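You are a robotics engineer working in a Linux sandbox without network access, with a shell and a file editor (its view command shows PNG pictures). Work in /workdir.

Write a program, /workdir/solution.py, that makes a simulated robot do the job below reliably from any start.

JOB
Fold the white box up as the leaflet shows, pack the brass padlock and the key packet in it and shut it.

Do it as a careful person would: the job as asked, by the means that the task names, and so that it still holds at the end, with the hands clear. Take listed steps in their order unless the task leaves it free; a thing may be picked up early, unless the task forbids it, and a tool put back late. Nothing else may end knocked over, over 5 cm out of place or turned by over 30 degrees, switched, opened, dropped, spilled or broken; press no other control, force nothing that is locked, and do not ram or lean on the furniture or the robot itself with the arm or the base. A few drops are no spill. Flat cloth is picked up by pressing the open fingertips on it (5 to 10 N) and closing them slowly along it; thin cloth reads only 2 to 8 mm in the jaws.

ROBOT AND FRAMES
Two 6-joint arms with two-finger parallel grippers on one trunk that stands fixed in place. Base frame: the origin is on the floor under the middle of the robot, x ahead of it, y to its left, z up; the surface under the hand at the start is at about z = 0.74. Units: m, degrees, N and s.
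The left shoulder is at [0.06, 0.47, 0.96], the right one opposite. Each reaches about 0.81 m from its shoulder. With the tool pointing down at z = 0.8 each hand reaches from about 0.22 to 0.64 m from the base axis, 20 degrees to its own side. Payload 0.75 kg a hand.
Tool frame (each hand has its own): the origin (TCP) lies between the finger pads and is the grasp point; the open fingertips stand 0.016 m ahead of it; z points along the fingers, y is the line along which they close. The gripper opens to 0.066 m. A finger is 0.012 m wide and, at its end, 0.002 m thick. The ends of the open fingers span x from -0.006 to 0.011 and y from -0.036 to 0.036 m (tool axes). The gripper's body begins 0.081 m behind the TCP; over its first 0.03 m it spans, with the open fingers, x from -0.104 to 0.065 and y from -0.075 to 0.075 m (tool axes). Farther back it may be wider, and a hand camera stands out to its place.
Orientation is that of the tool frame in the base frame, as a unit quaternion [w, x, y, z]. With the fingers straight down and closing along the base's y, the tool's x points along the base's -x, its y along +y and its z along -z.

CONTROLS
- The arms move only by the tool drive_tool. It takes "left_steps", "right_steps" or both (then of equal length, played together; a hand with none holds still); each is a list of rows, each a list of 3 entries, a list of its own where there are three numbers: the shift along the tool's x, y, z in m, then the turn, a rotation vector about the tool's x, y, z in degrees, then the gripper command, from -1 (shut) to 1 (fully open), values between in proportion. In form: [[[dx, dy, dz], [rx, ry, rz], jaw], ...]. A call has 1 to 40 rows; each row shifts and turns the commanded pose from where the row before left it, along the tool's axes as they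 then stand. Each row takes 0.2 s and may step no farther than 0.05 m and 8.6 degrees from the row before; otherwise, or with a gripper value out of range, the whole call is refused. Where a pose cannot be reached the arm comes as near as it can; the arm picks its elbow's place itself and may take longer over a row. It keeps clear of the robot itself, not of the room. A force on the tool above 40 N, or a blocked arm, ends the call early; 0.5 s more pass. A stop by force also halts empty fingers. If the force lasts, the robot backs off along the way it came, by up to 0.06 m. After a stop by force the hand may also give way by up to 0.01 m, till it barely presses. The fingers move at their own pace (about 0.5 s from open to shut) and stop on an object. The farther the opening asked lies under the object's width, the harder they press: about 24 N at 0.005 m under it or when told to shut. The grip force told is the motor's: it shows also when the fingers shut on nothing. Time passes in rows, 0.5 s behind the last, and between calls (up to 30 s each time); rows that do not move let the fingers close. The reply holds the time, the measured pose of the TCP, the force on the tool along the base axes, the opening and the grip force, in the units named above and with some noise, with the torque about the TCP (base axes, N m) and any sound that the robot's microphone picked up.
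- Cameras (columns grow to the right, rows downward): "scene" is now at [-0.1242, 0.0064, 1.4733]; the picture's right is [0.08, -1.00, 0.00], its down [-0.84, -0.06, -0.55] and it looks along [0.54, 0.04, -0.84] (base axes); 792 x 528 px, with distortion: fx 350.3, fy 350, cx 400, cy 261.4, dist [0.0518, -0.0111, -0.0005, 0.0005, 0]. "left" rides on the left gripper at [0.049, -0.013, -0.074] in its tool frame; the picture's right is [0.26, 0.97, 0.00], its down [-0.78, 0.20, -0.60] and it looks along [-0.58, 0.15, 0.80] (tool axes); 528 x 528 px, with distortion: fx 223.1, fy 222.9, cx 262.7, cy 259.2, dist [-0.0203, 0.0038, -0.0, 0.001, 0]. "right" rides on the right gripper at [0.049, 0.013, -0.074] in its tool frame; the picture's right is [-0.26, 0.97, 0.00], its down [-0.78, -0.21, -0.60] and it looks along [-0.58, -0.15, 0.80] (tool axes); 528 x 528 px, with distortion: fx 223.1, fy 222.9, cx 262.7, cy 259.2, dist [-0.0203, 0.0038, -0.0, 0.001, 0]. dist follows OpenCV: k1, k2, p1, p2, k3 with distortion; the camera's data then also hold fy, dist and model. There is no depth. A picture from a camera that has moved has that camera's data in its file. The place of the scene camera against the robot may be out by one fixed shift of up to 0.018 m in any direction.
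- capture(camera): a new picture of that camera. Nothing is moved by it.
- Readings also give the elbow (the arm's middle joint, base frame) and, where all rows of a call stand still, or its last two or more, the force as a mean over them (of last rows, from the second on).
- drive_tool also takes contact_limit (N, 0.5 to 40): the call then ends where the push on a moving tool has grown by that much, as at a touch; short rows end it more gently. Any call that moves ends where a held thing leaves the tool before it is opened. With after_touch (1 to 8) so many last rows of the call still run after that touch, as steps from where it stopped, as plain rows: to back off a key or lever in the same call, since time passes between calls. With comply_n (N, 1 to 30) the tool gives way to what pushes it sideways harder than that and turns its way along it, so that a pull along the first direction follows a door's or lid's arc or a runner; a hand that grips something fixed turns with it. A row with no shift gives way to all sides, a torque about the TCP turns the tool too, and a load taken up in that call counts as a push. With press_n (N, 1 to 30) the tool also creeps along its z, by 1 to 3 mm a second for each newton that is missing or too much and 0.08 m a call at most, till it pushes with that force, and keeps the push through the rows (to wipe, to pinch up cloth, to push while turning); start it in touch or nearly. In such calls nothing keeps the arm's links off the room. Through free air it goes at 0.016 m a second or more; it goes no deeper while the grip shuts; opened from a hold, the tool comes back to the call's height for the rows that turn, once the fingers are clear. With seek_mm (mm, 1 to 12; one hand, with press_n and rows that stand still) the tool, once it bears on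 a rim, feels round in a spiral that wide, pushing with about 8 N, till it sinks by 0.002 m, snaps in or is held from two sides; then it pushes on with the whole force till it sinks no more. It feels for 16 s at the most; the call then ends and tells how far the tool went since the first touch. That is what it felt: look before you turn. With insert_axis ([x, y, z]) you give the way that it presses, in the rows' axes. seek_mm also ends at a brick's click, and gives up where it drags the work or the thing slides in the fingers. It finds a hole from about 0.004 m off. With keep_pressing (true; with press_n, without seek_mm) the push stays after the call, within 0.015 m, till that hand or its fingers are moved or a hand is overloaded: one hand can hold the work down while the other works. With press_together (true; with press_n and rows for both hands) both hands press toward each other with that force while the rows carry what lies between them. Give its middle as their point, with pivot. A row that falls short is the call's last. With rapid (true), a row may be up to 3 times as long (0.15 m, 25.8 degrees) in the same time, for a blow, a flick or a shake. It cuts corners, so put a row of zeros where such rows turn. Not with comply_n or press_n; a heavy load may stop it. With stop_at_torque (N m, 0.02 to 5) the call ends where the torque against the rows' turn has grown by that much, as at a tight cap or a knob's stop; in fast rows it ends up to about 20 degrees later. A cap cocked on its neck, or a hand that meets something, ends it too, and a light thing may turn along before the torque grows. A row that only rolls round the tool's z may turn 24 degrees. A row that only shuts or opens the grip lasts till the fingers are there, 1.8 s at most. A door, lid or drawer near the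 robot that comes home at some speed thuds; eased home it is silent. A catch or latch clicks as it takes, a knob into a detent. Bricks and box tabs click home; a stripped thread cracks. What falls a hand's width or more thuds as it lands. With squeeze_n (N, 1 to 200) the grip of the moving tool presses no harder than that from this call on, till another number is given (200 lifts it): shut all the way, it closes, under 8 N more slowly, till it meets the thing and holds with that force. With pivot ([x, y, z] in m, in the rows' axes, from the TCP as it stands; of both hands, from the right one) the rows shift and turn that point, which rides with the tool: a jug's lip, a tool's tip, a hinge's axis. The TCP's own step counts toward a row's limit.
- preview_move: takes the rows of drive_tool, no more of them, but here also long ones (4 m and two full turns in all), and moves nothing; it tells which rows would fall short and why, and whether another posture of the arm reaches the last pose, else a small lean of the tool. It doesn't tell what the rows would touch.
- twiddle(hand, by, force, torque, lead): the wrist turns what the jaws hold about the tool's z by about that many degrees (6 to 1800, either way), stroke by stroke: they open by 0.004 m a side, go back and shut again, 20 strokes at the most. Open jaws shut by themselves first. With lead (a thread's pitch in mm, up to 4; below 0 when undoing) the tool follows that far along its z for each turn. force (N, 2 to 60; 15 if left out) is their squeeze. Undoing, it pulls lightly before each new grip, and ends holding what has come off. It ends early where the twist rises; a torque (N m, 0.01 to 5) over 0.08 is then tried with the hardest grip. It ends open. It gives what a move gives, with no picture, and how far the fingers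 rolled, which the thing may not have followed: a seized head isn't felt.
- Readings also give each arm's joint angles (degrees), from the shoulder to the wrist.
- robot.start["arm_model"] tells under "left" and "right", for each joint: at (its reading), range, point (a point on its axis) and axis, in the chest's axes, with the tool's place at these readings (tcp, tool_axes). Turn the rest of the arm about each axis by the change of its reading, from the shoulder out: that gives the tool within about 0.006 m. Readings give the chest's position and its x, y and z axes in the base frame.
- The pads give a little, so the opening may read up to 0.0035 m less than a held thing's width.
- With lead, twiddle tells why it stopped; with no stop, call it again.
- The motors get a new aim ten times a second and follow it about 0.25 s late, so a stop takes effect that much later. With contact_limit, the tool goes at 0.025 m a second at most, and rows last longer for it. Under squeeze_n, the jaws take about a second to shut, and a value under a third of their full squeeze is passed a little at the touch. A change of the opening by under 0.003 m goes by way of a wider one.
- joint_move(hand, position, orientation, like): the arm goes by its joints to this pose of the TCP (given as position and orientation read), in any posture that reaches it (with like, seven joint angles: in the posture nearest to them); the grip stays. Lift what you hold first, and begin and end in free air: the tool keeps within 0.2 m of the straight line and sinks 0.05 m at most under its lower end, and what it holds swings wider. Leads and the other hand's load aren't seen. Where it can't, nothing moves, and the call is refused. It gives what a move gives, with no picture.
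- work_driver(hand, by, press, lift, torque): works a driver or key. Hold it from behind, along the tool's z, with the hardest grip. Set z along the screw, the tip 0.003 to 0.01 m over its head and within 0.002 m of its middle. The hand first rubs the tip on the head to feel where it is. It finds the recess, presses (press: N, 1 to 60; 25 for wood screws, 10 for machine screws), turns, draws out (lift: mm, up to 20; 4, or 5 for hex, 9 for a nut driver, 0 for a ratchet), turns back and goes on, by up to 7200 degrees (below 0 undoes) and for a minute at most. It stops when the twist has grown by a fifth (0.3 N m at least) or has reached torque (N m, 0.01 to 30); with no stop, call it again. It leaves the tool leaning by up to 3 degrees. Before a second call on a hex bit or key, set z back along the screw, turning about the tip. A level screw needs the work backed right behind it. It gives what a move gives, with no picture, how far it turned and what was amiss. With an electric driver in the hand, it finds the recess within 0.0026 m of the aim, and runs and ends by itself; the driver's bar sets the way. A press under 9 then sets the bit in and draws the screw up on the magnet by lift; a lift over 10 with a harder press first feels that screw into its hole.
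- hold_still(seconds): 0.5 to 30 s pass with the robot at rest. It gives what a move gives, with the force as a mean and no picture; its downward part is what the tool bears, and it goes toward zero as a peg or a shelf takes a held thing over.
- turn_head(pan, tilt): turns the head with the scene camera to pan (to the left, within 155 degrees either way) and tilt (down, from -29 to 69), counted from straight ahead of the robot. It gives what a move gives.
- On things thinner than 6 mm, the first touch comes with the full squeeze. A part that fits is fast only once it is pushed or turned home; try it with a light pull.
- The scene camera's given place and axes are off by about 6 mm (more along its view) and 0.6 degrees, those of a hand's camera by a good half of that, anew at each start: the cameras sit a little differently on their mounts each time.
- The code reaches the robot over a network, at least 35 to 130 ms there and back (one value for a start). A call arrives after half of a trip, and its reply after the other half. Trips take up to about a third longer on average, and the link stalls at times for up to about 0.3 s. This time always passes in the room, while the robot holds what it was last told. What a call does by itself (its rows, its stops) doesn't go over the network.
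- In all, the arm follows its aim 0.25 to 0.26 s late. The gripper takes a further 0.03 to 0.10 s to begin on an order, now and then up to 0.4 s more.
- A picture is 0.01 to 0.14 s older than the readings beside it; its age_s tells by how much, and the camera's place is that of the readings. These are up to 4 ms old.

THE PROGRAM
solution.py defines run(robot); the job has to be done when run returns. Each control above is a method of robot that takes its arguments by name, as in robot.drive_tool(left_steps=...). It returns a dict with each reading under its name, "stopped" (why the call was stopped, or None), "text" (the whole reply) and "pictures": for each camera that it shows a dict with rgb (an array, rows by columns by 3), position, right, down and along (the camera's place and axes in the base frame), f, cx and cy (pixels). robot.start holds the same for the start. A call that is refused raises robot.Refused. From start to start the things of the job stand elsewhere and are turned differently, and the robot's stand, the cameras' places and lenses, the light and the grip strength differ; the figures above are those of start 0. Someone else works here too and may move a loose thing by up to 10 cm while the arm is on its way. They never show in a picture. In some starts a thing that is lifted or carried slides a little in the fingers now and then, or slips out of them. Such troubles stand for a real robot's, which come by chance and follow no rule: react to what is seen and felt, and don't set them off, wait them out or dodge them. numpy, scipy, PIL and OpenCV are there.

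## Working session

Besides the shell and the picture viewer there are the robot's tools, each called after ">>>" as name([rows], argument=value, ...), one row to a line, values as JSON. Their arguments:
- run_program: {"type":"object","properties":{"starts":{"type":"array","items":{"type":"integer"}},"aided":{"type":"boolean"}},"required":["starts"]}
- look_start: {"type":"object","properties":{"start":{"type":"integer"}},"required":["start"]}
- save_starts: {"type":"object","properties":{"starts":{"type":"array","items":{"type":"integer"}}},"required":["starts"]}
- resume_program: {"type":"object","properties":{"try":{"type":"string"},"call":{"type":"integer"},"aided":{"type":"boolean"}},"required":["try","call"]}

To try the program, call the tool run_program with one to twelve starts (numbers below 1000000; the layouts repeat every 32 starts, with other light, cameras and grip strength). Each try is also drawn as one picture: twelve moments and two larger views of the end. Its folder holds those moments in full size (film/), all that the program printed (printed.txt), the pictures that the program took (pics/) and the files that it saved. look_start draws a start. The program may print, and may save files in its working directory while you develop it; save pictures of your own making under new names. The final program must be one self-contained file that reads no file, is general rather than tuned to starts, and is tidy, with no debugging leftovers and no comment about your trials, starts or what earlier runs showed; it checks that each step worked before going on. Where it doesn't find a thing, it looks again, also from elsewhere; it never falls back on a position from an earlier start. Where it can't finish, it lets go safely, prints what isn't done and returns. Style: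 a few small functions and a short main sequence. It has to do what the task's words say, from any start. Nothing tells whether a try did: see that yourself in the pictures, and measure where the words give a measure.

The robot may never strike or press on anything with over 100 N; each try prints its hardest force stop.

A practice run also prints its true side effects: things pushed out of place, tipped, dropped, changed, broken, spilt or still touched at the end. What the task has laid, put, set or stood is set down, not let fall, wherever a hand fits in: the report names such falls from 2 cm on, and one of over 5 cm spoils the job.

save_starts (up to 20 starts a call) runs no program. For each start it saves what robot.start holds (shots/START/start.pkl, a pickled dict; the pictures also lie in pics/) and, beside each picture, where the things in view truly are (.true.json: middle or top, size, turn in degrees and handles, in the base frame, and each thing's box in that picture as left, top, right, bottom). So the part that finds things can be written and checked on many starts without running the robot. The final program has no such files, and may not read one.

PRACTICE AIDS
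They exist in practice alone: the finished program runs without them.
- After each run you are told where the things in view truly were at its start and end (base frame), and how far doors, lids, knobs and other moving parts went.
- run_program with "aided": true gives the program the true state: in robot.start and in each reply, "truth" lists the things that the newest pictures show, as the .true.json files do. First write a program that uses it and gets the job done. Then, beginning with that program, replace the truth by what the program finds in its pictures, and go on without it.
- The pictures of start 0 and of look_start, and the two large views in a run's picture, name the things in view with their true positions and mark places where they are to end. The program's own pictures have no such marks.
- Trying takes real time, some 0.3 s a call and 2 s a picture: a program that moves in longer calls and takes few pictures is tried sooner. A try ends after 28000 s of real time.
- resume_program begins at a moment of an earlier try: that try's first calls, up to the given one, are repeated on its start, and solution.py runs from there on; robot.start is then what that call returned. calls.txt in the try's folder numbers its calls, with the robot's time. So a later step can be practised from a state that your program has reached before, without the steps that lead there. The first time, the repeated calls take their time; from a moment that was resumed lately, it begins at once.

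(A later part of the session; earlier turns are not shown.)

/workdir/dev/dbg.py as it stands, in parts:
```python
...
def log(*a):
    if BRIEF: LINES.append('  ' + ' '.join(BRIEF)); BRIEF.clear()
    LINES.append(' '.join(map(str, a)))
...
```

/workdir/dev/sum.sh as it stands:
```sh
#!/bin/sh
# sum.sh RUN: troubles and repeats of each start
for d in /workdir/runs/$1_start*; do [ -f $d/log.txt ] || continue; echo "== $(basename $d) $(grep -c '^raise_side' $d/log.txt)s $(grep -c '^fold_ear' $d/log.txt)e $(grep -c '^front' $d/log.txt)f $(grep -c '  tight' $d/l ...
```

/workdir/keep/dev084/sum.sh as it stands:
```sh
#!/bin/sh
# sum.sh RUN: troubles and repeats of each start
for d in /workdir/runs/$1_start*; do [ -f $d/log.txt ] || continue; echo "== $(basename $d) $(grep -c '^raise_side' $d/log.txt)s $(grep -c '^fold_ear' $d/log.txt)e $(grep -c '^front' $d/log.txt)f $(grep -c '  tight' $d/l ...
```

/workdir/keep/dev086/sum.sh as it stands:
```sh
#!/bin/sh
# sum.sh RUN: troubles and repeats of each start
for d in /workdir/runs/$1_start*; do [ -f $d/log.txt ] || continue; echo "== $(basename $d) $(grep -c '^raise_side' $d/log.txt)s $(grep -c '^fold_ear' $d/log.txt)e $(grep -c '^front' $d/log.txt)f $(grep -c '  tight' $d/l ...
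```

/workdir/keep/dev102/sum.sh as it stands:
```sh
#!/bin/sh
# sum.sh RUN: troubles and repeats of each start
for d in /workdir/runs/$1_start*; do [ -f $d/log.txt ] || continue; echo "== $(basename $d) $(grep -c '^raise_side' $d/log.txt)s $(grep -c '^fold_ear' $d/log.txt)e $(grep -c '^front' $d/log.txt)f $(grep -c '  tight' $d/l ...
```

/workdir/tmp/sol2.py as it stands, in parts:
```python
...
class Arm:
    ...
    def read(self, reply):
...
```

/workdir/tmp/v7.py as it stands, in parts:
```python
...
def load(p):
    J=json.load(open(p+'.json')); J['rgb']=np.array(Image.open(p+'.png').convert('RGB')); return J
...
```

>>> run_program(starts=[139,1024,1034,25,17,16,1011,1094], aided=true)

```text
start 139: the program ran to its end; ended at 748 s after 391 calls; force stops 0; side effects: none; picture: runs/111_start139/film.png
truly, at the start (base frame, m): white box middle [0.397, -0.213, 0.741], turned 168.0 degrees; brass padlock middle [0.373, 0.113, 0.748], turned 64.0 degrees; white box inside top [0.396, -0.214, 0.743], turned 168.0 degrees; key packet middle [0.581, 0.035, 0.748], turned 41.0 degrees; white box inner wall middle [0.429, -0.058, 0.741], turned to -0.0 degrees (shut 90.0, open 0.0); white box right front ear middle [0.306, -0.094, 0.741], turned to -0.0 degrees (shut 90.0, open 0.0); white box wall top middle [0.423, -0.087, 0.741], turned to -0.0 degrees (shut 90.0, open 0.0); white box back wall middle [0.377, -0.309, 0.741], turned to -0.0 degrees (shut 90.0, open 0.0); white box front wall middle [0.417, -0.116, 0.741], turned to -0.0 degrees (shut 90.0, open 0.0); white box left back ear middle [0.487, -0.331, 0.741], turned to 0.0 degrees (shut 90.0, open 0.0); white box lid middle [0.357, -0.4, 0.741], turned to -0.0 degrees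 (shut 90.0, open 0.0); white box left side middle [0.508, -0.236, 0.741], turned to -0.0 degrees (shut 90.0, open 0.0); white box left lid wing middle [0.456, -0.424, 0.741], turned to 0.0 degrees (shut 90.0, open 0.0); white box right back ear middle [0.266, -0.285, 0.741], turned to 0.0 degrees (shut 90.0, open 0.0); white box right side middle [0.286, -0.189, 0.741], turned to -0.0 degrees (shut 90.0, open 0.0); white box right lid wing middle [0.257, -0.382, 0.741], turned to 0.0 degrees (shut 90.0, open 0.0)
truly, at the end (base frame, m): lever key middle [0.366, 0.477, 0.781], turned -90.0 degrees; deadbolt middle [0.364, 0.643, 0.749], turned -86.0 degrees; lock cover middle [0.463, 0.613, 0.747], turned -93.0 degrees; keyhole curtain middle [0.426, 0.722, 0.749], turned -65.0 degrees; yellow screwdriver middle [0.563, 0.648, 0.755], turned -88.0 degrees; white box wall top middle [0.391, 0.1, 0.794], turned to 92.8 degrees (shut 90.0, open 0.0); white box front wall middle [0.391, 0.103, 0.768], turned to 89.5 degrees (shut 90.0, open 0.0)
truly, parts that move: white box inner wall turns from 90 (shut) to 0 (open) degrees: -0 at the start, -0.1 to 109.5 on the way, 86.4 at the end; white box right front ear turns from 90 (shut) to 0 (open) degrees: -0 at the start, -65.1 to 160.5 on the way, 89.6 at the end; white box wall top turns from 90 (shut) to 0 (open) degrees: -0 at the start, -0 to 93.1 on the way, 92.8 at the end; white box back wall turns from 90 (shut) to 0 (open) degrees: -0 at the start, -0.7 to 90.6 on the way, 87.7 at the end; white box front wall turns from 90 (shut) to 0 (open) degrees: -0 at the start, -0.1 to 90.5 on the way, 89.5 at the end; white box left back ear turns from 90 (shut) to 0 (open) degrees: 0 at the start, -38.4 to 159.1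 on the way, 89.5 at the end; white box lid turns from 90 (shut) to 0 (open) degrees: -0 at the start, -0.5 to 93.6 on the way, 93.6 at the end; white box left side turns from 90 (shut) to 0 (open) degrees: -0 at the start, -0 to 150.5 on the way, 90.3 at the end
END t748 box 390 31 179  R=90 L=90 rf=90 lf=90 rb=90 lb=90 F=90 T=93 I=86 B=88 lid=94 rw=93 lw=95 flap=86

start 1024: the program ran to its end; ended at 748 s after 405 calls; force stops 0; side effects: none; picture: runs/111_start1024/film.png
truly, at the start (base frame, m): white box middle [0.467, -0.075, 0.741], turned -168.0 degrees; brass padlock middle [0.394, 0.213, 0.748], turned 123.0 degrees; white box inside top [0.467, -0.077, 0.743], turned -168.0 degrees; key packet middle [0.563, 0.228, 0.748], turned -92.0 degrees; white box right side middle [0.356, -0.099, 0.741], turned to -0.0 degrees (shut 90.0, open 0.0); white box right front ear middle [0.336, -0.003, 0.741], turned to -0.0 degrees (shut 90.0, open 0.0); white box front wall middle [0.447, 0.021, 0.741], turned to -0.0 degrees (shut 90.0, open 0.0); white box right back ear middle [0.377, -0.194, 0.741], turned to 0.0 degrees (shut 90.0, open 0.0); white box wall top middle [0.44, 0.05, 0.741], turned to -0.0 degrees (shut 90.0, open 0.0); white box inner wall middle [0.434, 0.079, 0.741], turned to -0.0 degrees (shut 90.0, open 0.0); white box back wall middle [0.487, -0.172, 0.741], turned to -0.0 degrees (shut 90.0, open 0.0); white box left side middle [0.578, -0.052, 0.741], turned to -0.0 degrees (shut 90.0, open 0.0); white box right lid wing middle [0.408, -0.287, 0.741], turned to 0.0 degrees (shut 90.0, open 0.0); white box left front ear middle [0.557, 0.043, 0.741], turned to -0.0 degrees (shut 90.0, open 0.0); white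 box lid middle [0.507, -0.262, 0.741], turned to 0.0 degrees (shut 90.0, open 0.0); white box left back ear middle [0.598, -0.147, 0.741], turned to 0.0 degrees (shut 90.0, open 0.0)
truly, at the end (base frame, m): lever key middle [0.365, 0.627, 0.781], turned -90.0 degrees; lock cover middle [0.463, 0.763, 0.747], turned -93.0 degrees; deadbolt middle [0.364, 0.793, 0.749], turned -86.0 degrees; white box wall top middle [0.393, 0.103, 0.794], turned to 93.0 degrees (shut 90.0, open 0.0); white box front wall middle [0.393, 0.106, 0.768], turned to 89.5 degrees (shut 90.0, open 0.0)
truly, parts that move: white box right side turns from 90 (shut) to 0 (open) degrees: -0 at the start, -0 to 147 on the way, 89.6 at the end; white box right front ear turns from 90 (shut) to 0 (open) degrees: -0 at the start, -28.5 to 158.2 on the way, 89.6 at the end; white box front wall turns from 90 (shut) to 0 (open) degrees: -0 at the start, -0.1 to 90.5 on the way, 89.5 at the end; white box right back ear turns from 90 (shut) to 0 (open) degrees: 0 at the start, -28.4 to 164 on the way, 89.5 at the end; white box wall top turns from 90 (shut) to 0 (open) degrees: -0 at the start, -0 to 93.8 on the way, 93 at the end; white box inner wall turns from 90 (shut) to 0 (open) degrees: -0 at the start, -0 to 109.6 on the way, 86.2 at the end; white box back wall turns from 90 (shut) to 0 (open) degrees: -0 at the start, -0.6 to 90.6 on the way, 87.7 at the end; white box left side turns from 90 (shut) to 0 (open) degrees: -0 at the start, -0 to 151.3 on the way, 90.3 at the end
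END t748 box 393 34 180  R=90 L=90 rf=90 lf=90 rb=90 lb=90 F=90 T=93 I=86 B=88 lid=93 rw=93 lw=95 flap=86

start 1034: the program ran to its end; ended at 796 s after 433 calls; force stops 0; side effects: none; picture: runs/111_start1034/film.png
truly, at the start (base frame, m): white box middle [0.364, -0.126, 0.741], turned -17.0 degrees; brass padlock middle [0.559, 0.128, 0.748], turned -108.0 degrees; white box inside top [0.364, -0.125, 0.743], turned -17.0 degrees; key packet middle [0.355, 0.209, 0.748], turned 56.0 degrees; white box right side middle [0.472, -0.159, 0.741], turned to -0.0 degrees (shut 90.0, open 0.0); white box front wall middle [0.335, -0.22, 0.741], turned to -0.0 degrees (shut 90.0, open 0.0); white box back wall middle [0.392, -0.032, 0.741], turned to -0.0 degrees (shut 90.0, open 0.0); white box wall top middle [0.326, -0.249, 0.741], turned to -0.0 degrees (shut 90.0, open 0.0); white box right front ear middle [0.443, -0.253, 0.741], turned to -0.0 degrees (shut 90.0, open 0.0); white box right back ear middle [0.5, -0.066, 0.741], turned to 0.0 degrees (shut 90.0, open 0.0); white box left side middle [0.255, -0.094, 0.741], turned to -0.0 degrees (shut 90.0, open 0.0); white box inner wall middle [0.318, -0.277, 0.741], turned to -0.0 degrees (shut 90.0, open 0.0); white box left front ear middle [0.227, -0.187, 0.741], turned to -0.0 degrees (shut 90.0, open 0.0); white box left back ear middle [0.284, 0.0, 0.741], turned to 0.0 degrees (shut 90.0, open 0.0); leaflet middle [0.65, -0.191, 0.873], turned -96.0 degrees; white box lid flap middle [0.445, 0.141, 0.741], turned to 0.0 degrees (shut 90.0, open 0.0)
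truly, at the end (base frame, m): lever key middle [0.316, 0.527, 0.781], turned -90.0 degrees; cover screw middle [0.313, 0.557, 0.765], turned 90.0 degrees; cover screw middle [0.313, 0.583, 0.765], turned 90.0 degrees; lock cover middle [0.413, 0.663, 0.747], turned -93.0 degrees; deadbolt middle [0.314, 0.693, 0.749], turned -86.0 degrees; keyhole curtain middle [0.376, 0.772, 0.749], turned -65.0 degrees; yellow screwdriver middle [0.513, 0.698, 0.755], turned -88.0 degrees; white box wall top middle [0.392, -0.107, 0.794], turned to 93.6 degrees (shut 90.0, open 0.0); white box front wall middle [0.392, -0.11, 0.768], turned to 89.5 degrees (shut 90.0, open 0.0)
truly, parts that move: white box right side turns from 90 (shut) to 0 (open) degrees: -0 at the start, -0 to 154.3 on the way, 89.9 at the end; white box front wall turns from 90 (shut) to 0 (open) degrees: -0 at the start, -0.1 to 90.5 on the way, 89.5 at the end; white box back wall turns from 90 (shut) to 0 (open) degrees: -0 at the start, -0.8 to 90.5 on the way, 87.7 at the end; white box wall top turns from 90 (shut) to 0 (open) degrees: -0 at the start, -0 to 94 on the way, 93.6 at the end; white box right front ear turns from 90 (shut) to 0 (open) degrees: -0 at the start, -51.6 to 161.1 on the way, 89.6 at the end; white box right back ear turns from 90 (shut) to 0 (open) degrees: 0 at the start, -57.1 to 162.5 on the way, 89.5 at the end; white box left side turns from 90 (shut) to 0 (open) degrees: -0 at the start, -0 to 156.9 on the way, 90.1 at the end; white box inner wall turns from 90 (shut) to 0 (open) degrees: -0 at the start, -0 to 109.7 on the way, 85.6 at the end
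END t796 box 392 -39 0  R=90 L=90 rf=90 lf=90 rb=90 lb=90 F=90 T=94 I=86 B=88 lid=94 rw=94 lw=93 flap=86

start 25: the program ran to its end; ended at 746 s after 389 calls; force stops 0; side effects: none; picture: runs/111_start25/film.png
truly, at the start (base frame, m): white box middle [0.483, -0.154, 0.741], turned 171.0 degrees; brass padlock middle [0.364, 0.105, 0.748], turned -178.0 degrees; white box inside top [0.483, -0.156, 0.743], turned 171.0 degrees; key packet middle [0.477, 0.213, 0.748], turned 158.0 degrees; white box right back ear middle [0.357, -0.233, 0.741], turned to 0.0 degrees (shut 90.0, open 0.0); white box right side middle [0.371, -0.137, 0.741], turned to -0.0 degrees (shut 90.0, open 0.0); white box back wall middle [0.468, -0.251, 0.741], turned to -0.0 degrees (shut 90.0, open 0.0); white box right lid wing middle [0.353, -0.331, 0.741], turned to 0.0 degrees (shut 90.0, open 0.0); white box lid middle [0.454, -0.343, 0.741], turned to -0.0 degrees (shut 90.0, open 0.0); white box right front ear middle [0.386, -0.04, 0.741], turned to -0.0 degrees (shut 90.0, open 0.0); white box front wall middle [0.498, -0.057, 0.741], turned to -0.0 degrees (shut 90.0, open 0.0); white box left back ear middle [0.58, -0.268, 0.741], turned to 0.0 degrees (shut 90.0, open 0.0); white box inner wall middle [0.507, 0.002, 0.741], turned to -0.0 degrees (shut 90.0, open 0.0); white box wall top middle [0.503, -0.027, 0.741], turned to -0.0 degrees (shut 90.0, open 0.0); white box left side middle [0.595, -0.171, 0.741], turned to -0.0 degrees (shut 90.0, open 0.0); white box lid flap middle [0.441, -0.43, 0.741], turned to 0.0 degrees (shut 90.0, open 0.0)
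truly, at the end (base frame, m): lever key middle [0.416, 0.527, 0.781], turned -90.0 degrees; deadbolt middle [0.414, 0.693, 0.749], turned -86.0 degrees; lock cover middle [0.513, 0.663, 0.747], turned -93.0 degrees; keyhole curtain middle [0.476, 0.772, 0.749], turned -65.0 degrees; white box wall top middle [0.393, 0.105, 0.794], turned to 93.3 degrees (shut 90.0, open 0.0); white box front wall middle [0.393, 0.108, 0.768], turned to 89.5 degrees (shut 90.0, open 0.0); white box inner wall middle [0.393, 0.101, 0.768], turned to 86.0 degrees (shut 90.0, open 0.0); yellow screwdriver middle [0.613, 0.698, 0.755], turned -88.0 degrees
truly, parts that move: white box right back ear turns from 90 (shut) to 0 (open) degrees: 0 at the start, -61.2 to 160.4 on the way, 89.5 at the end; white box right side turns from 90 (shut) to 0 (open) degrees: -0 at the start, -0 to 156.9 on the way, 90.1 at the end; white box back wall turns from 90 (shut) to 0 (open) degrees: -0 at the start, -0.9 to 90.6 on the way, 87.7 at the end; white box right lid wing turns from 90 (shut) to 0 (open) degrees: 0 at the start, 0 to 163.9 on the way, 95.6 at the end; white box lid turns from 90 (shut) to 0 (open) degrees: -0 at the start, -0.5 to 93.2 on the way, 93.2 at the end; white box right front ear turns from 90 (shut) to 0 (open) degrees: -0 at the start, -65.6 to 158.6 on the way, 89.6 at the end; white box front wall turns from 90 (shut) to 0 (open) degrees: -0 at the start, -0.1 to 90.4 on the way, 89.5 at the end; white box left back ear turns from 90 (shut) to 0 (open) degrees: 0 at the start, -36.8 to 160.8 on the way, 89.5 at the end
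END t746 box 393 37 179  R=90 L=90 rf=90 lf=90 rb=90 lb=90 F=90 T=93 I=86 B=88 lid=93 rw=96 lw=96 flap=87

start 17: the program ran to its end; ended at 816 s after 437 calls; force stops 0; side effects: none; picture: runs/111_start17/film.png
truly, at the start (base frame, m): white box middle [0.418, -0.183, 0.741], turned 177.0 degrees; brass padlock middle [0.689, 0.159, 0.748], turned -19.0 degrees; white box inside top [0.418, -0.184, 0.743], turned 177.0 degrees; key packet middle [0.468, 0.24, 0.748], turned 75.0 degrees; white box back wall middle [0.414, -0.281, 0.741], turned to -0.0 degrees (shut 90.0, open 0.0); white box right side middle [0.305, -0.178, 0.741], turned to -0.0 degrees (shut 90.0, open 0.0); white box right back ear middle [0.301, -0.275, 0.741], turned to 0.0 degrees (shut 90.0, open 0.0); white box front wall middle [0.423, -0.085, 0.741], turned to -0.0 degrees (shut 90.0, open 0.0); white box left side middle [0.531, -0.188, 0.741], turned to -0.0 degrees (shut 90.0, open 0.0); white box right front ear middle [0.31, -0.08, 0.741], turned to -0.0 degrees (shut 90.0, open 0.0); white box wall top middle [0.424, -0.055, 0.741], turned to -0.0 degrees (shut 90.0, open 0.0); white box left back ear middle [0.527, -0.285, 0.741], turned to 0.0 degrees (shut 90.0, open 0.0); cover screw middle [0.413, 0.633, 0.765], turned 90.0 degrees; lever key middle [0.416, 0.577, 0.781], turned -90.0 degrees; white box lid middle [0.41, -0.374, 0.741], turned to -0.0 degrees (shut 90.0, open 0.0); deadbolt middle [0.414, 0.743, 0.749], turned -86.0 degrees
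truly, at the end (base frame, m): lever key middle [0.416, 0.577, 0.781], turned -90.0 degrees; deadbolt middle [0.414, 0.743, 0.749], turned -86.0 degrees; lock cover middle [0.513, 0.713, 0.747], turned -93.0 degrees; white box wall top middle [0.409, 0.107, 0.794], turned to 93.8 degrees (shut 90.0, open 0.0); white box front wall middle [0.409, 0.11, 0.768], turned to 89.5 degrees (shut 90.0, open 0.0)
truly, parts that move: white box back wall turns from 90 (shut) to 0 (open) degrees: -0 at the start, -0.7 to 90.5 on the way, 87.8 at the end; white box right side turns from 90 (shut) to 0 (open) degrees: -0 at the start, -0 to 156.4 on the way, 90.1 at the end; white box right back ear turns from 90 (shut) to 0 (open) degrees: 0 at the start, -61.6 to 160.8 on the way, 89.5 at the end; white box front wall turns from 90 (shut) to 0 (open) degrees: -0 at the start, -0 to 90.5 on the way, 89.5 at the end; white box left side turns from 90 (shut) to 0 (open) degrees: -0 at the start, -0 to 151.1 on the way, 90.1 at the end; white box right front ear turns from 90 (shut) to 0 (open) degrees: -0 at the start, -64 to 158.4 on the way, 89.6 at the end; white box wall top turns from 90 (shut) to 0 (open) degrees: -0 at the start, -0 to 94 on the way, 93.8 at the end; white box left back ear turns from 90 (shut) to 0 (open) degrees: 0 at the start, -39.7 to 160.9 on the way, 89.5 at the end
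END t816 box 408 38 179  R=90 L=90 rf=90 lf=90 rb=90 lb=90 F=90 T=94 I=85 B=88 lid=95 rw=93 lw=94 flap=85

start 16: the program ran to its end; ended at 856 s after 444 calls; force stops 1, the hardest at 43 N; side effects: none; picture: runs/111_start16/film.png
truly, at the start (base frame, m): white box middle [0.379, -0.054, 0.741], turned 176.0 degrees; brass padlock middle [0.349, 0.253, 0.748], turned 178.0 degrees; white box inside top [0.379, -0.056, 0.743], turned 176.0 degrees; key packet middle [0.455, 0.24, 0.748], turned -109.0 degrees; white box back wall middle [0.372, -0.152, 0.741], turned to -0.0 degrees (shut 90.0, open 0.0); white box right back ear middle [0.259, -0.143, 0.741], turned to 0.0 degrees (shut 90.0, open 0.0); white box right side middle [0.266, -0.046, 0.741], turned to -0.0 degrees (shut 90.0, open 0.0); white box lid middle [0.365, -0.245, 0.741], turned to -0.0 degrees (shut 90.0, open 0.0); white box right lid wing middle [0.263, -0.241, 0.741], turned to 0.0 degrees (shut 90.0, open 0.0); white box left back ear middle [0.485, -0.16, 0.741], turned to 0.0 degrees (shut 90.0, open 0.0); white box front wall middle [0.386, 0.044, 0.741], turned to -0.0 degrees (shut 90.0, open 0.0); white box left side middle [0.492, -0.063, 0.741], turned to -0.0 degrees (shut 90.0, open 0.0); white box inner wall middle [0.39, 0.103, 0.741], turned to -0.0 degrees (shut 90.0, open 0.0); white box right front ear middle [0.273, 0.051, 0.741], turned to -0.0 degrees (shut 90.0, open 0.0); white box wall top middle [0.388, 0.074, 0.741], turned to -0.0 degrees (shut 90.0, open 0.0); white box left lid wing middle [0.467, -0.256, 0.741], turned to 0.0 degrees (shut 90.0, open 0.0)
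truly, at the end (base frame, m): lever key middle [0.316, 0.627, 0.781], turned -90.0 degrees; lock cover middle [0.413, 0.763, 0.747], turned -93.0 degrees; deadbolt middle [0.314, 0.793, 0.749], turned -86.0 degrees; white box wall top middle [0.381, 0.103, 0.795], turned to 82.4 degrees (shut 90.0, open 0.0); white box front wall middle [0.381, 0.106, 0.768], turned to 89.5 degrees (shut 90.0, open 0.0); white box inner wall middle [0.381, 0.099, 0.769], turned to 96.8 degrees (shut 90.0, open 0.0)
truly, parts that move: white box back wall turns from 90 (shut) to 0 (open) degrees: -0 at the start, -1.1 to 90.5 on the way, 87.7 at the end; white box right back ear turns from 90 (shut) to 0 (open) degrees: 0 at the start, -63.3 to 162.7 on the way, 89.5 at the end; white box right side turns from 90 (shut) to 0 (open) degrees: -0 at the start, -0 to 156.7 on the way, 89.4 at the end; white box lid turns from 90 (shut) to 0 (open) degrees: -0 at the start, -0.6 to 93.3 on the way, 93.3 at the end; white box right lid wing turns from 90 (shut) to 0 (open) degrees: 0 at the start, 0 to 162 on the way, 94.5 at the end; white box left back ear turns from 90 (shut) to 0 (open) degrees: 0 at the start, -39.4 to 159.4 on the way, 89.5 at the end; white box front wall turns from 90 (shut) to 0 (open) degrees: -0 at the start, -0.1 to 91 on the way, 89.5 at the end; white box left side turns from 90 (shut) to 0 (open) degrees: -0 at the start, -0 to 150.9 on the way, 89.4 at the end
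END t856 box 380 34 180  R=89 L=89 rf=90 lf=90 rb=90 lb=90 F=90 T=82 I=97 B=88 lid=93 rw=94 lw=96 flap=86

start 1011: the program ran to its end; ended at 810 s after 439 calls; force stops 0; side effects: none; picture: runs/111_start1011/film.png
truly, at the start (base frame, m): white box middle [0.34, -0.151, 0.741], turned -173.0 degrees; brass padlock middle [0.532, 0.08, 0.748], turned 4.0 degrees; white box inside top [0.34, -0.152, 0.743], turned -173.0 degrees; key packet middle [0.4, 0.183, 0.748], turned 118.0 degrees; white box inner wall middle [0.322, 0.006, 0.741], turned to -0.0 degrees (shut 90.0, open 0.0); white box wall top middle [0.325, -0.023, 0.741], turned to -0.0 degrees (shut 90.0, open 0.0); white box front wall middle [0.328, -0.053, 0.741], turned to -0.0 degrees (shut 90.0, open 0.0); white box right side middle [0.227, -0.164, 0.741], turned to -0.0 degrees (shut 90.0, open 0.0); white box back wall middle [0.351, -0.248, 0.741], turned to -0.0 degrees (shut 90.0, open 0.0); white box left side middle [0.452, -0.138, 0.741], turned to -0.0 degrees (shut 90.0, open 0.0); white box right front ear middle [0.216, -0.067, 0.741], turned to -0.0 degrees (shut 90.0, open 0.0); white box left front ear middle [0.441, -0.041, 0.741], turned to -0.0 degrees (shut 90.0, open 0.0); white box right back ear middle [0.239, -0.261, 0.741], turned to 0.0 degrees (shut 90.0, open 0.0); white box left back ear middle [0.463, -0.234, 0.741], turned to 0.0 degrees (shut 90.0, open 0.0); white box lid middle [0.362, -0.341, 0.741], turned to -0.0 degrees (shut 90.0, open 0.0); white box right lid wing middle [0.261, -0.356, 0.741], turned to 0.0 degrees (shut 90.0, open 0.0)
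truly, at the end (base frame, m): lever key middle [0.315, 0.527, 0.781], turned -90.0 degrees; lock cover middle [0.413, 0.663, 0.747], turned -93.0 degrees; deadbolt middle [0.314, 0.693, 0.749], turned -86.0 degrees; keyhole curtain middle [0.376, 0.772, 0.749], turned -65.0 degrees; yellow screwdriver middle [0.513, 0.698, 0.755], turned -88.0 degrees; white box wall top middle [0.388, 0.105, 0.794], turned to 94.2 degrees (shut 90.0, open 0.0); white box front wall middle [0.388, 0.109, 0.768], turned to 89.5 degrees (shut 90.0, open 0.0); stock carton middle [0.7, 0.46, 0.785], turned -95.0 degrees; white box inner wall middle [0.388, 0.101, 0.768], turned to 85.1 degrees (shut 90.0, open 0.0); white box lid flap middle [0.388, 0.097, 0.768], turned to 85.7 degrees (shut 90.0, open 0.0)
truly, parts that move: white box inner wall turns from 90 (shut) to 0 (open) degrees: -0 at the start, -0 to 109.3 on the way, 85.1 at the end; white box wall top turns from 90 (shut) to 0 (open) degrees: -0 at the start, -0 to 94.5 on the way, 94.2 at the end; white box front wall turns from 90 (shut) to 0 (open) degrees: -0 at the start, -0.1 to 90.5 on the way, 89.5 at the end; white box right side turns from 90 (shut) to 0 (open) degrees: -0 at the start, -0 to 157.5 on the way, 90 at the end; white box back wall turns from 90 (shut) to 0 (open) degrees: -0 at the start, -0.7 to 90.6 on the way, 87.7 at the end; white box left side turns from 90 (shut) to 0 (open) degrees: -0 at the start, -0 to 151.4 on the way, 90.1 at the end; white box right front ear turns from 90 (shut) to 0 (open) degrees: -0 at the start, -67.5 to 159 on the way, 89.6 at the end; white box left front ear turns from 90 (shut) to 0 (open) degrees: -0 at the start, -47.1 to 160.1 on the way, 89.6 at the end
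END t810 box 389 37 180  R=90 L=90 rf=90 lf=90 rb=90 lb=90 F=90 T=94 I=85 B=88 lid=94 rw=94 lw=96 flap=86

start 1094: the program ran to its end; ended at 790 s after 415 calls; force stops 0; side effects: none; picture: runs/111_start1094/film.png
truly, at the start (base frame, m): white box middle [0.529, -0.231, 0.741], turned 167.0 degrees; brass padlock middle [0.58, 0.158, 0.748], turned 39.0 degrees; white box inside top [0.529, -0.233, 0.743], turned 167.0 degrees; key packet middle [0.455, 0.067, 0.748], turned 135.0 degrees; white box right back ear middle [0.398, -0.302, 0.741], turned to 0.0 degrees (shut 90.0, open 0.0); white box right side middle [0.419, -0.206, 0.741], turned to -0.0 degrees (shut 90.0, open 0.0); white box right lid wing middle [0.387, -0.399, 0.741], turned to 0.0 degrees (shut 90.0, open 0.0); white box back wall middle [0.508, -0.327, 0.741], turned to -0.0 degrees (shut 90.0, open 0.0); white box right front ear middle [0.44, -0.111, 0.741], turned to -0.0 degrees (shut 90.0, open 0.0); white box lid middle [0.488, -0.418, 0.741], turned to 0.0 degrees (shut 90.0, open 0.0); white box front wall middle [0.551, -0.135, 0.741], turned to -0.0 degrees (shut 90.0, open 0.0); white box wall top middle [0.557, -0.106, 0.741], turned to -0.0 degrees (shut 90.0, open 0.0); white box lid flap middle [0.468, -0.504, 0.741], turned to 0.0 degrees (shut 90.0, open 0.0); white box left back ear middle [0.618, -0.351, 0.741], turned to 0.0 degrees (shut 90.0, open 0.0); white box inner wall middle [0.564, -0.077, 0.741], turned to -0.0 degrees (shut 90.0, open 0.0); white box left side middle [0.64, -0.256, 0.741], turned to -0.0 degrees (shut 90.0, open 0.0)
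truly, at the end (base frame, m): lever key middle [0.466, 0.527, 0.781], turned -90.0 degrees; deadbolt middle [0.464, 0.693, 0.749], turned -86.0 degrees; lock cover middle [0.563, 0.663, 0.747], turned -93.0 degrees; white box wall top middle [0.436, 0.108, 0.794], turned to 94.1 degrees (shut 90.0, open 0.0)
truly, parts that move: white box right back ear turns from 90 (shut) to 0 (open) degrees: 0 at the start, -38.3 to 159.2 on the way, 89.5 at the end; white box right side turns from 90 (shut) to 0 (open) degrees: -0 at the start, -0 to 149.3 on the way, 89.8 at the end; white box right lid wing turns from 90 (shut) to 0 (open) degrees: 0 at the start, 0 to 161.7 on the way, 95.1 at the end; white box back wall turns from 90 (shut) to 0 (open) degrees: -0 at the start, -0.8 to 90.5 on the way, 87.7 at the end; white box right front ear turns from 90 (shut) to 0 (open) degrees: -0 at the start, -42.6 to 158.8 on the way, 89.6 at the end; white box lid turns from 90 (shut) to 0 (open) degrees: 0 at the start, -0.5 to 93.2 on the way, 93.2 at the end; white box front wall turns from 90 (shut) to 0 (open) degrees: -0 at the start, -0.1 to 90.4 on the way, 89.5 at the end; white box wall top turns from 90 (shut) to 0 (open) degrees: -0 at the start, -0 to 94.8 on the way, 94.1 at the end
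END t790 box 435 40 179  R=90 L=91 rf=90 lf=90 rb=90 lb=90 F=90 T=94 I=85 B=88 lid=93 rw=95 lw=95 flap=86
```

```bash
cd /workdir; dev/sum.sh 111 | grep -v ^END | cut -c1-200; sed -n '/^front/,/^ease_flap/p' runs/111_start16/log.txt | cut -c1-220; sed -n '/^shut/,$p' runs/111_start16/log.txt | cut -c1-200; grep -h "holds" runs/111_*/log.txt | tr -d ' ' | tr '\n' ' ' | head -c 3000
```

```text
== 111_start1011 2s 4e 1f 1t 2w 2fl 1l 1sh 7rh
  ! 677.3 stopped in row 10 (left hand): the held thing left the tool; the commanded pose is now the measured one
  TROUBLE fetch the arms were stopped: stopped in row 10 (left hand): the held thing left the tool; the co t677 box 386 32 181  -
  TROUBLE fetch the jaws did not get the thing t724 box 386 32 181  -
== 111_start1024 2s 4e 1f 1t 2w 2fl 1l 1sh 3rh
  ! 423.6 right hand out of reach, approached as far as the arm can: row 14 (row 14: the arm would meet the robot's body
  TROUBLE roll_front the arms were stopped: out of reach t424 box 387 -33 179  lf=90 F=90 T=89 I=92
== 111_start1034 2s 4e 1f 1t 2w 2fl 1l 1sh 8rh
== 111_start1094 2s 4e 1f 1t 3w 2fl 1l 1sh 3rh
== 111_start139 2s 4e 1f 1t 2w 2fl 1l 1sh 1rh
== 111_start16 2s 4e 3f 2t 2w 2fl 1l 1sh 10rh
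  TROUBLE fetch the jaws did not get the thing t119 box 379 -54 176  -
  ! 418.5 stopped in row 13 (left hand): the force on the tool passed its limit at 43 N (the readings are from after the
  TROUBLE roll_front the arms were stopped: stopped in row 13 (left hand): the force on the tool passed its lim t418 box 386 -25 180  rf=105 lf=105 F=91 T=46 I=53
== 111_start17 3s 4e 1f 1t 2w 2fl 1l 1sh 0rh
  TROUBLE fetch the jaws did not get the thing t142 box 418 -183 177  -
== 111_start25 2s 4e 1f 2t 2w 2fl 1l 1sh 3rh
  ! 407.8 stopped in row 15 (left hand): the held thing left the tool; the commanded pose is now the measured one
front
  rehome False r e[-5  1 -4] r[0 0 0] F[ 0 -1  4] g0.0/26
  F20 >22@13 off 0 1st(-1 T=18 I=19) 2nd(-4 T=21 I=26) T=23 I=40 [31. 42.] held - [31. 42.] F[-12.  18.   6.]
  creased t410 box 384 -24 180  T=9 I=18 l e[2 1 1] r[0 0 0] F[-5  3  6] g0.2/25
  over  F=83.8 T=21.5 I=39.0 l e[ 0 -4  6] r[-1  0  0] F[-5  8  6] g56.4/1
  ! 418.5 stopped in row 13 (left hand): the force on the tool passed its limit at 43 N (the readings are from after the
  TROUBLE roll_front the arms were stopped: stopped in row 13 (left hand): the force on the tool passed its lim t418 box 386 -25 180  rf=105 lf=105 F=91 T=46 I=53
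look#232 0.87 t431 box 385 -26 180  d[0 1] 0.7 R=88(-0) L=88(-1) F=48(-6) T=21(+67) I=25(+67) 
look#236 0.80 t436 box 385 -26 180  d[0 1] 0.8 T=21(+91) I=25(+67) 
front
  creased t444 box 386 -25 180  - l e[-1  0  1] r[0 0 0] F[1 0 4] g66.2/0
  over  F=91 l e[-2  0  1] r[0 0 0] F[-10  14   5] g66.2/0
  tight  F=90.5 T=57.6 I=121.8 l e[ 0  1 -7] r[1 0 0] F[ 16 -18  -5] g8.2/33
  slid t465 box 381 -31 182  F=90.5 T=60.1 I=119.5 l e[-7 -5 -4] r[0 0 0] F[  7 -12  22] g8.3/33
    F=90.5 T=60.1 I=119.5 r e[-5  2 -3] r[0 1 1] F[ 5 10 18] g0.2/23
  pressed t468 box 382 -30 183  F=90.5 T=57.1 I=114.9 r e[-6  3 -3] r[0 1 1] F[ 3  8 20] g0.2/23
look#252 0.91 t475 box 388 -49 187  d[0 1] 0.4 R=90(-1) lf=91(+3) F=52(-1) T=34(+7) I=69(-13) 
look#256 0.87 t482 box 388 -49 187  d[-1  0] 0.4 T=34(-9) I=69(+15) 
look#264 0.91 t496 box 384 -30 180  d[-1  0] 0.5 T=34(-9) I=69(+15) 
front
  creased t502 box 384 -29 180  - l e[-2  2 -1] r[0 0 0] F[1 0 5] g66.0/0
  over t505 box 385 -28 180  F=90 l e[-1  1  1] r[0 0 1] F[-11  16   7] g66.0/0
  tight t510 box 384 -28 180  F=90.5 T=58.4 I=121.0 l e[-1  3 -8] r[0 0 0] F[ 17 -20  -8] g8.5/24
  slid t523 box 381 -29 181  F=90.3 T=74.6 I=105.7 l e[-4  2 -6] r[0 0 0] F[ 1 -3 22] g8.6/24
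    F=90.3 T=74.6 I=105.7 r e[ 2 -4 -2] r[ 0  1 -1] F[ 4  4 22] g0.0/26
  ! 526.2 heard: click, click
  pressed t526 box 382 -27 182  F=90.5 T=82.7 I=96.4 r e[ 1 -4 -3] r[ 0  1 -1] F[ 1 -2 22] g0.0/26
look#280 0.93 t533 box 382 -26 182  d[0 0] 0.9 F=90(-2) T=83(+5) I=96(-4) l0.86
  rehome False l e[-4  3 -5] r[0 0 0] F[-8  8  1] g66.1/0
  rehome False r e[ 5 -4 -5] r[0 0 0] F[11  7 -2] g65.5/0
look#291 0.93 t550 box 383 79 180  d[-1 -1] 0.1 T=83(+10) I=96(-10) 
ease_flap flap
shut
  over t818 box 378 31 180  B=90 lid=57 r e[-2  1  1] r[0 0 0] F[-5 -7  5] g66.0/0
  backed  lid=61 r e[-2  0  0] r[0 0 0] F[-7 -7  6] g66.0/0
  pushed t826 box 383 36 179  lid=55 flap=91 l e[ 2  8 -5] r[1 0 0] F[-9 14 -2] g0.2/25
  tucked t828 box 381 35 180  rb=89 lb=89 B=87 lid=83 flap=104 r e[-1 -4 -4] r[ 0  1 -1] F[ -7 -11   9] g66.0/0
  tucked  - r e[-1 -4 -4] r[ 0  1 -1] F[ -7 -11   9] g66.0/0
  tucked  - r e[-1 -4 -4] r[ 0  1 -1] F[ -7 -11   9] g66.0/0
  away t830 box 381 34 180  lid=88 flap=91 r e[-1 -4 -4] r[ 0  1 -1] F[ -7 -11   9] g66.0/0
  down t831 box 380 34 180  lid=90 r e[-3 -2 -5] r[-1  0  0] F[ -8 -11   2] g66.0/0
  pressed  lid=93 flap=87 l e[-2  0 -1] r[0 0 0] F[ 3 -2  5] g0.2/26
look#443 0.92 t849 box 380 34 180  d[0 1] 0.4 rb=90(+5) T=82(+8) I=97(-11) B=88(-2) lid=93(+1) flap=86(-26) 
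  holds padlock [0.13, 0.12, 0.15]
  holds packet [0.13, 0.18, 0.17]
END t856 box 380 34 180  R=89 L=89 rf=90 lf=90 rb=90 lb=90 F=90 T=82 I=97 B=88 lid=93 rw=94 lw=96 flap=86
holdspadlock[0.12,0.13,0.1] holdspacket[0.15,0.23,0.19] holdspadlock[0.12,0.13,0.09] holdspacket[0.15,0.22,0.16] holdspadlock[0.53,0.7,0.09] holdspacket[0.18,0.22,0.15] holdspadlock[0.53,0.7,0.1] holdspacket[0.18,0.22,0.15] holdspadlock[0.54,0.7,0.1] holdspacket[0.57,0.57,0.19] holdspadlock[0.14,0.11,0.14] holdspacket[0.18,0.19,0.18] holdspadlock[0.13,0.13,0.1] holdspacket[0.12,0.22,0.23] holdspadlock[0.48,0.68,0.13] holdspacket[0.2,0.22,0.2] holdspadlock[0.5,0.68,0.22] holdspacket[0.4,0.57,0.29] holdspadlock[0.15,0.13,0.15] holdspacket[0.13,0.19,0.15] holdspadlock[0.14,0.11,0.12] holdspacket[0.13,0.2,0.25] holdspadlock[0.54,0.14,0.67] holdspacket[0.21,0.14,0.23] holdspadlock[0.55,0.14,0.65] holdspacket[0.6,0.19,0.49] holdspadlock[0.13,0.15,0.11] holdspacket[0.18,0.21,0.13] holdspadlock[0.13,0.13,0.09] holdspacket[0.14,0.27,0.08] holdspadlock[0.46,0.65,0.09] holdspacket[0.21,0.27,0.09] holdspadlock[0.5,0.66,0.1] holdspacket[0.31,0.52,0.12] holdspadlock[0.14,0.14,0.15] holdspacket[0.14,0.2,0.12] holdspadlock[0.12,0.13,0.12] holdspacket[0.15,0.24,0.18] holdspadlock[0.52,0.67,0.27] holdspacket[0.19,0.24,0.17] holdspadlock[0.52,0.67,0.28] holdspacket[0.4,0.6,0.32] holdspadlock[0.15,0.12,0.15] holdspacket[0.15,0.17,0.11] holdspadlock[0.12,0.12,0.12] holdspacket[0.13,0.22,0.24] holdspadlock[0.5,0.67,0.25] holdspacket[0.17,0.21,0.24] holdspadlock[0.52,0.67,0.24] holdspacket[0.46,0.44,0.34] holdspadlock[0.13,0.12,0.15] holdspacket[0.13,0.18,0.17] holdspadlock[0.12,0.12,0.1] holdspacket[0.15,0.22,0.09] holdspadlock[0.53,0.63,0.11] holdspacket[0.23,0.22,0.1] holdspadlock[0.52,0.63,0.12] holdspacket[0.49,0.51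,0.11] holdspadlock[0.15,0.11,0.16] holdspacket[0.15,0.16,0.18] holdspadlock[0.12,0.12,0.11] holdspacket[0.16,0.25,0.11] holdspadlock[0.53,0.64,0.11] holdspacket[0.23,0.24,0.12] holdspadlock[0.56,0.66,0.11] holdspacket[0.5,0.49,0.15] holdspadlock[0.15,0.12,0.14] holdspacket[0.17,0.17,0.11] 
```

```bash
cd /workdir && cat > tmp/fr.py <<'EOF'
import glob,pickle,re,sys
for d in sorted(x for a in sys.argv[1:] for x in glob.glob(f'/workdir/runs/{a}')):
    try: L=open(d+'/log.txt').read().split('\n')
    except Exception: continue
    if 'front' not in L: continue
    i=L.index('front'); n=int([re.match(r'look#(\d+)',l).group(1) for l in L[:i] if l.startswith('look#')][-1])
    D=[x for x in pickle.load(open(d+'/data.pkl','rb')) if x.get('n')==n][-1]['truth']
    g=lambda k:next((l for l in L[i:i+14] if l.startswith('  '+k)),'')
    t=lambda l:' '.join(re.findall(r'\b[TI]=([-\d.]+)',l))
    stop=any('passed its limit' in l for l in L[i:i+8])
    print(d.split('/')[-1][:13].ljust(13),' '.join('%s=%.1f'%(k,D[k]['now']) for k in ('R','L','rf','lf')),'| cr',t(g('creased')),'| ov',t(g('over')),re.findall(r'e\[.*?\]',g('over')),'| ti',t(g('tight')),'| sl',t(g('slid')),'| pr',t(g('pressed')),re.findall(r'e\[.*?\]',g('pressed')),'STOP' if stop else '')
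EOF
python3 tmp/fr.py '10[012]_*' '111_*'
```

```text
100_start105  R=89.4 L=90.1 rf=90.8 lf=91.3 | cr 13 6 | ov 30.3 15.8 ['e[ 0 -1  4]'] | ti 71.3 108.9 | sl 85.7 94.9 | pr 94.2 86.3 ['e[-2  1 -1]'] 
100_start107  R=90.0 L=90.1 rf=90.8 lf=93.5 | cr 18 5 | ov 39.5 14.5 ['e[-2 -4  3]'] | ti 70.6 109.5 | sl 94.1 86.5 | pr 94.2 86.3 ['e[-2 -4 -4]'] 
100_start108  R=90.2 L=90.0 rf=91.1 lf=91.8 | cr 14 3 | ov 34.7 13.5 ['e[ 1 -4  4]'] | ti 81.5 85.3 | sl 94.2 86.3 | pr 92.7 86.5 ['e[ -5  -9 -12]'] 
100_start109  R=89.3 L=90.4 rf=90.4 lf=91.6 | cr 18 7 | ov 37.6 16.9 ['e[ 0 -4  6]'] | ti 71.5 108.6 | sl 81.5 99.0 | pr 93.7 85.5 ['e[ 0 -5 -6]'] 
100_start110  R=89.9 L=90.5 rf=90.2 lf=92.7 | cr 17 7 | ov 37.4 16.4 ['e[ 0 -4  4]'] | ti 76.3 93.5 | sl 91.7 88.9 | pr 93.9 86.1 ['e[-1 -3 -5]'] 
100_start111  R=89.6 L=90.3 rf=94.3 lf=92.4 | cr 17 8 | ov 37.9 19.2 ['e[-1 -5  6]'] | ti 70.0 110.1 | sl 85.6 95.0 | pr 93.4 85.9 ['e[-2 -2 -3]'] 
100_start70   R=88.6 L=90.6 rf=90.9 lf=91.3 | cr 15 6 | ov 32.8 15.4 ['e[ 0 -3  3]'] | ti 70.7 109.4 | sl 84.3 96.2 | pr 92.4 87.2 ['e[-1 -1 -2]'] 
100_start99   R=90.0 L=89.6 rf=90.0 lf=91.6 | cr 18 6 | ov 35.3 13.3 ['e[-1  4  5]'] | ti 87.6 76.1 | sl 94.1 86.5 | pr 94.5 86.0 ['e[-1  3 -6]'] 
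101_start112  R=90.1 L=89.9 rf=91.3 lf=92.2 | cr 18 7 | ov 39.2 17.0 ['e[-1 -5  4]'] | ti 69.9 105.0 | sl 79.8 100.7 | pr 88.5 90.7 ['e[-2 -3 -4]'] 
101_start113  R=90.4 L=89.7 rf=91.5 lf=92.2 | cr 18 5 | ov 43.5 15.6 ['e[ 0 -4  4]'] | ti 70.5 109.6 | sl 94.4 86.1 | pr 94.6 85.9 ['e[-3 -3 -6]'] 
101_start114  R=89.7 L=90.2 rf=90.8 lf=92.0 | cr  | ov  ['e[-6 -3 -2]'] | ti 3.3 -1.5 | sl 3.4 -1.5 | pr 3.4 -1.5 ['e[ -7  -5 -11]'] 
101_start115  R=89.5 L=90.0 rf=91.9 lf=92.4 | cr 16 5 | ov 35.0 14.6 ['e[-1 -5  4]'] | ti 71.4 108.7 | sl 94.6 86.0 | pr 94.6 85.9 ['e[ 0 -3 -3]'] 
101_start116  R=89.6 L=90.2 rf=90.7 lf=92.4 | cr 17 7 | ov 36.9 16.7 ['e[-1 -3  5]'] | ti 70.3 109.8 | sl 93.3 87.2 | pr 94.4 86.1 ['e[-2 -3 -4]'] 
101_start117  R=89.9 L=90.1 rf=91.0 lf=91.5 | cr 17 5 | ov 36.5 13.2 ['e[-1 -2  4]'] | ti 70.6 109.6 | sl 74.6 105.7 | pr 75.8 103.2 ['e[-11   6  -1]'] 
101_start119  R=88.0 L=90.4 rf=91.0 lf=91.2 | cr 18 7 | ov 41.5 17.7 ['e[-1 -2  5]'] | ti 71.3 108.8 | sl 92.3 88.3 | pr 93.8 86.6 ['e[ 0 -3 -4]'] 
101_start134  R=87.8 L=90.7 rf=93.2 lf=91.9 | cr 18 8 | ov 36.2 17.7 ['e[-2 -5  3]'] | ti 72.3 100.1 | sl 90.4 90.2 | pr 93.5 85.7 ['e[-4 -1 -5]'] 
102_start106  R=90.4 L=89.6 rf=92.5 lf=91.5 | cr 16 6 | ov 34.4 14.8 ['e[-1  4  2]'] | ti 70.6 109.5 | sl 94.0 86.5 | pr 94.2 86.3 ['e[-3  2 -3]'] 
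102_start120  R=90.0 L=90.1 rf=91.0 lf=91.6 | cr 18 8 | ov 39.3 18.4 ['e[-2 -2  6]'] | ti 84.1 81.4 | sl 94.4 86.2 | pr 94.8 85.7 ['e[-1 -3 -4]'] 
102_start121  R=90.0 L=89.7 rf=92.1 lf=91.3 | cr  | ov 12 ['e[-6 -4 -1]'] | ti 12.3 0.2 | sl 12.3 0.2 | pr 12.3 0.2 ['e[ -5  -5 -11]'] 
102_start122  R=89.6 L=90.2 rf=90.5 lf=92.2 | cr 15 7 | ov 32.4 16.6 ['e[-1 -4  3]'] | ti 71.1 109.0 | sl 94.4 86.1 | pr 94.7 85.8 ['e[-3 -2 -2]'] 
102_start124  R=89.8 L=89.9 rf=91.2 lf=93.3 | cr 15 9 | ov 34.7 21.9 ['e[-2 -4  4]'] | ti 71.0 109.1 | sl 91.1 89.5 | pr 94.1 85.2 ['e[-4 -4 -6]'] 
102_start127  R=89.2 L=90.4 rf=92.6 lf=91.5 | cr 10 6 | ov 29.0 17.7 ['e[-1 -2  3]'] | ti 70.5 109.6 | sl 82.0 98.5 | pr 92.9 86.3 ['e[-3 -1 -3]'] 
102_start65   R=89.4 L=90.5 rf=91.2 lf=92.0 | cr 17 8 | ov 39.1 18.7 ['e[ 0 -3  7]'] | ti 69.5 110.6 | sl 76.0 104.4 | pr  [] STOP
102_start81   R=89.4 L=90.3 rf=91.4 lf=92.6 | cr 15 4 | ov 34.3 13.5 ['e[-1 -4  4]'] | ti 73.6 98.2 | sl 93.1 87.4 | pr 91.7 87.6 ['e[ -6  -8 -12]'] 
111_start1011 R=90.2 L=89.7 rf=92.1 lf=95.1 | cr 11 6 | ov 29.8 17.2 ['e[-1 -2  5]'] | ti 70.8 109.3 | sl 94.5 86.0 | pr 94.5 86.0 ['e[ 0 -3 -4]'] 
111_start1024 R=88.2 L=90.6 rf=90.8 lf=91.7 | cr 18 6 | ov 37.4 15.5 ['e[-1 -3  6]'] | ti 70.5 109.6 | sl  | pr  [] 
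111_start1034 R=90.2 L=89.7 rf=92.0 lf=93.1 | cr 13 8 | ov 29.9 18.6 ['e[0 5 4]'] | ti 70.4 109.7 | sl 88.9 91.7 | pr 94.0 85.2 ['e[-3  3 -4]'] 
111_start1094 R=89.3 L=90.4 rf=90.7 lf=95.4 | cr 18 8 | ov 36.4 18.0 ['e[-2 -4  3]'] | ti 71.2 108.9 | sl 94.2 86.4 | pr 94.8 85.7 ['e[-3  0 -3]'] 
111_start139  R=90.0 L=90.2 rf=92.0 lf=92.1 | cr 17 8 | ov 38.9 18.7 ['e[-2 -4  5]'] | ti 70.6 109.5 | sl 87.3 93.3 | pr 92.6 86.7 ['e[-2 -5 -7]'] 
111_start16   R=90.0 L=90.1 rf=91.9 lf=93.4 | cr 9 18 | ov 21.5 39.0 ['e[ 0 -4  6]'] | ti 57.6 121.8 | sl 60.1 119.5 | pr  [] STOP
111_start17   R=89.8 L=90.4 rf=90.6 lf=91.1 | cr 8.4 3.6 | ov 31.7 16.2 ['e[ 0 -2  4]'] | ti 70.6 109.5 | sl 90.0 90.6 | pr 93.9 85.3 ['e[-2 -2 -5]'] 
111_start25   R=89.9 L=89.9 rf=91.1 lf=92.0 | cr 18.1 6.1 | ov 40.1 15.8 ['e[-2 -4  5]'] | ti 81.1 86.0 | sl 94.3 86.2 | pr 94.6 85.9 ['e[-1 -1 -3]'] 
```

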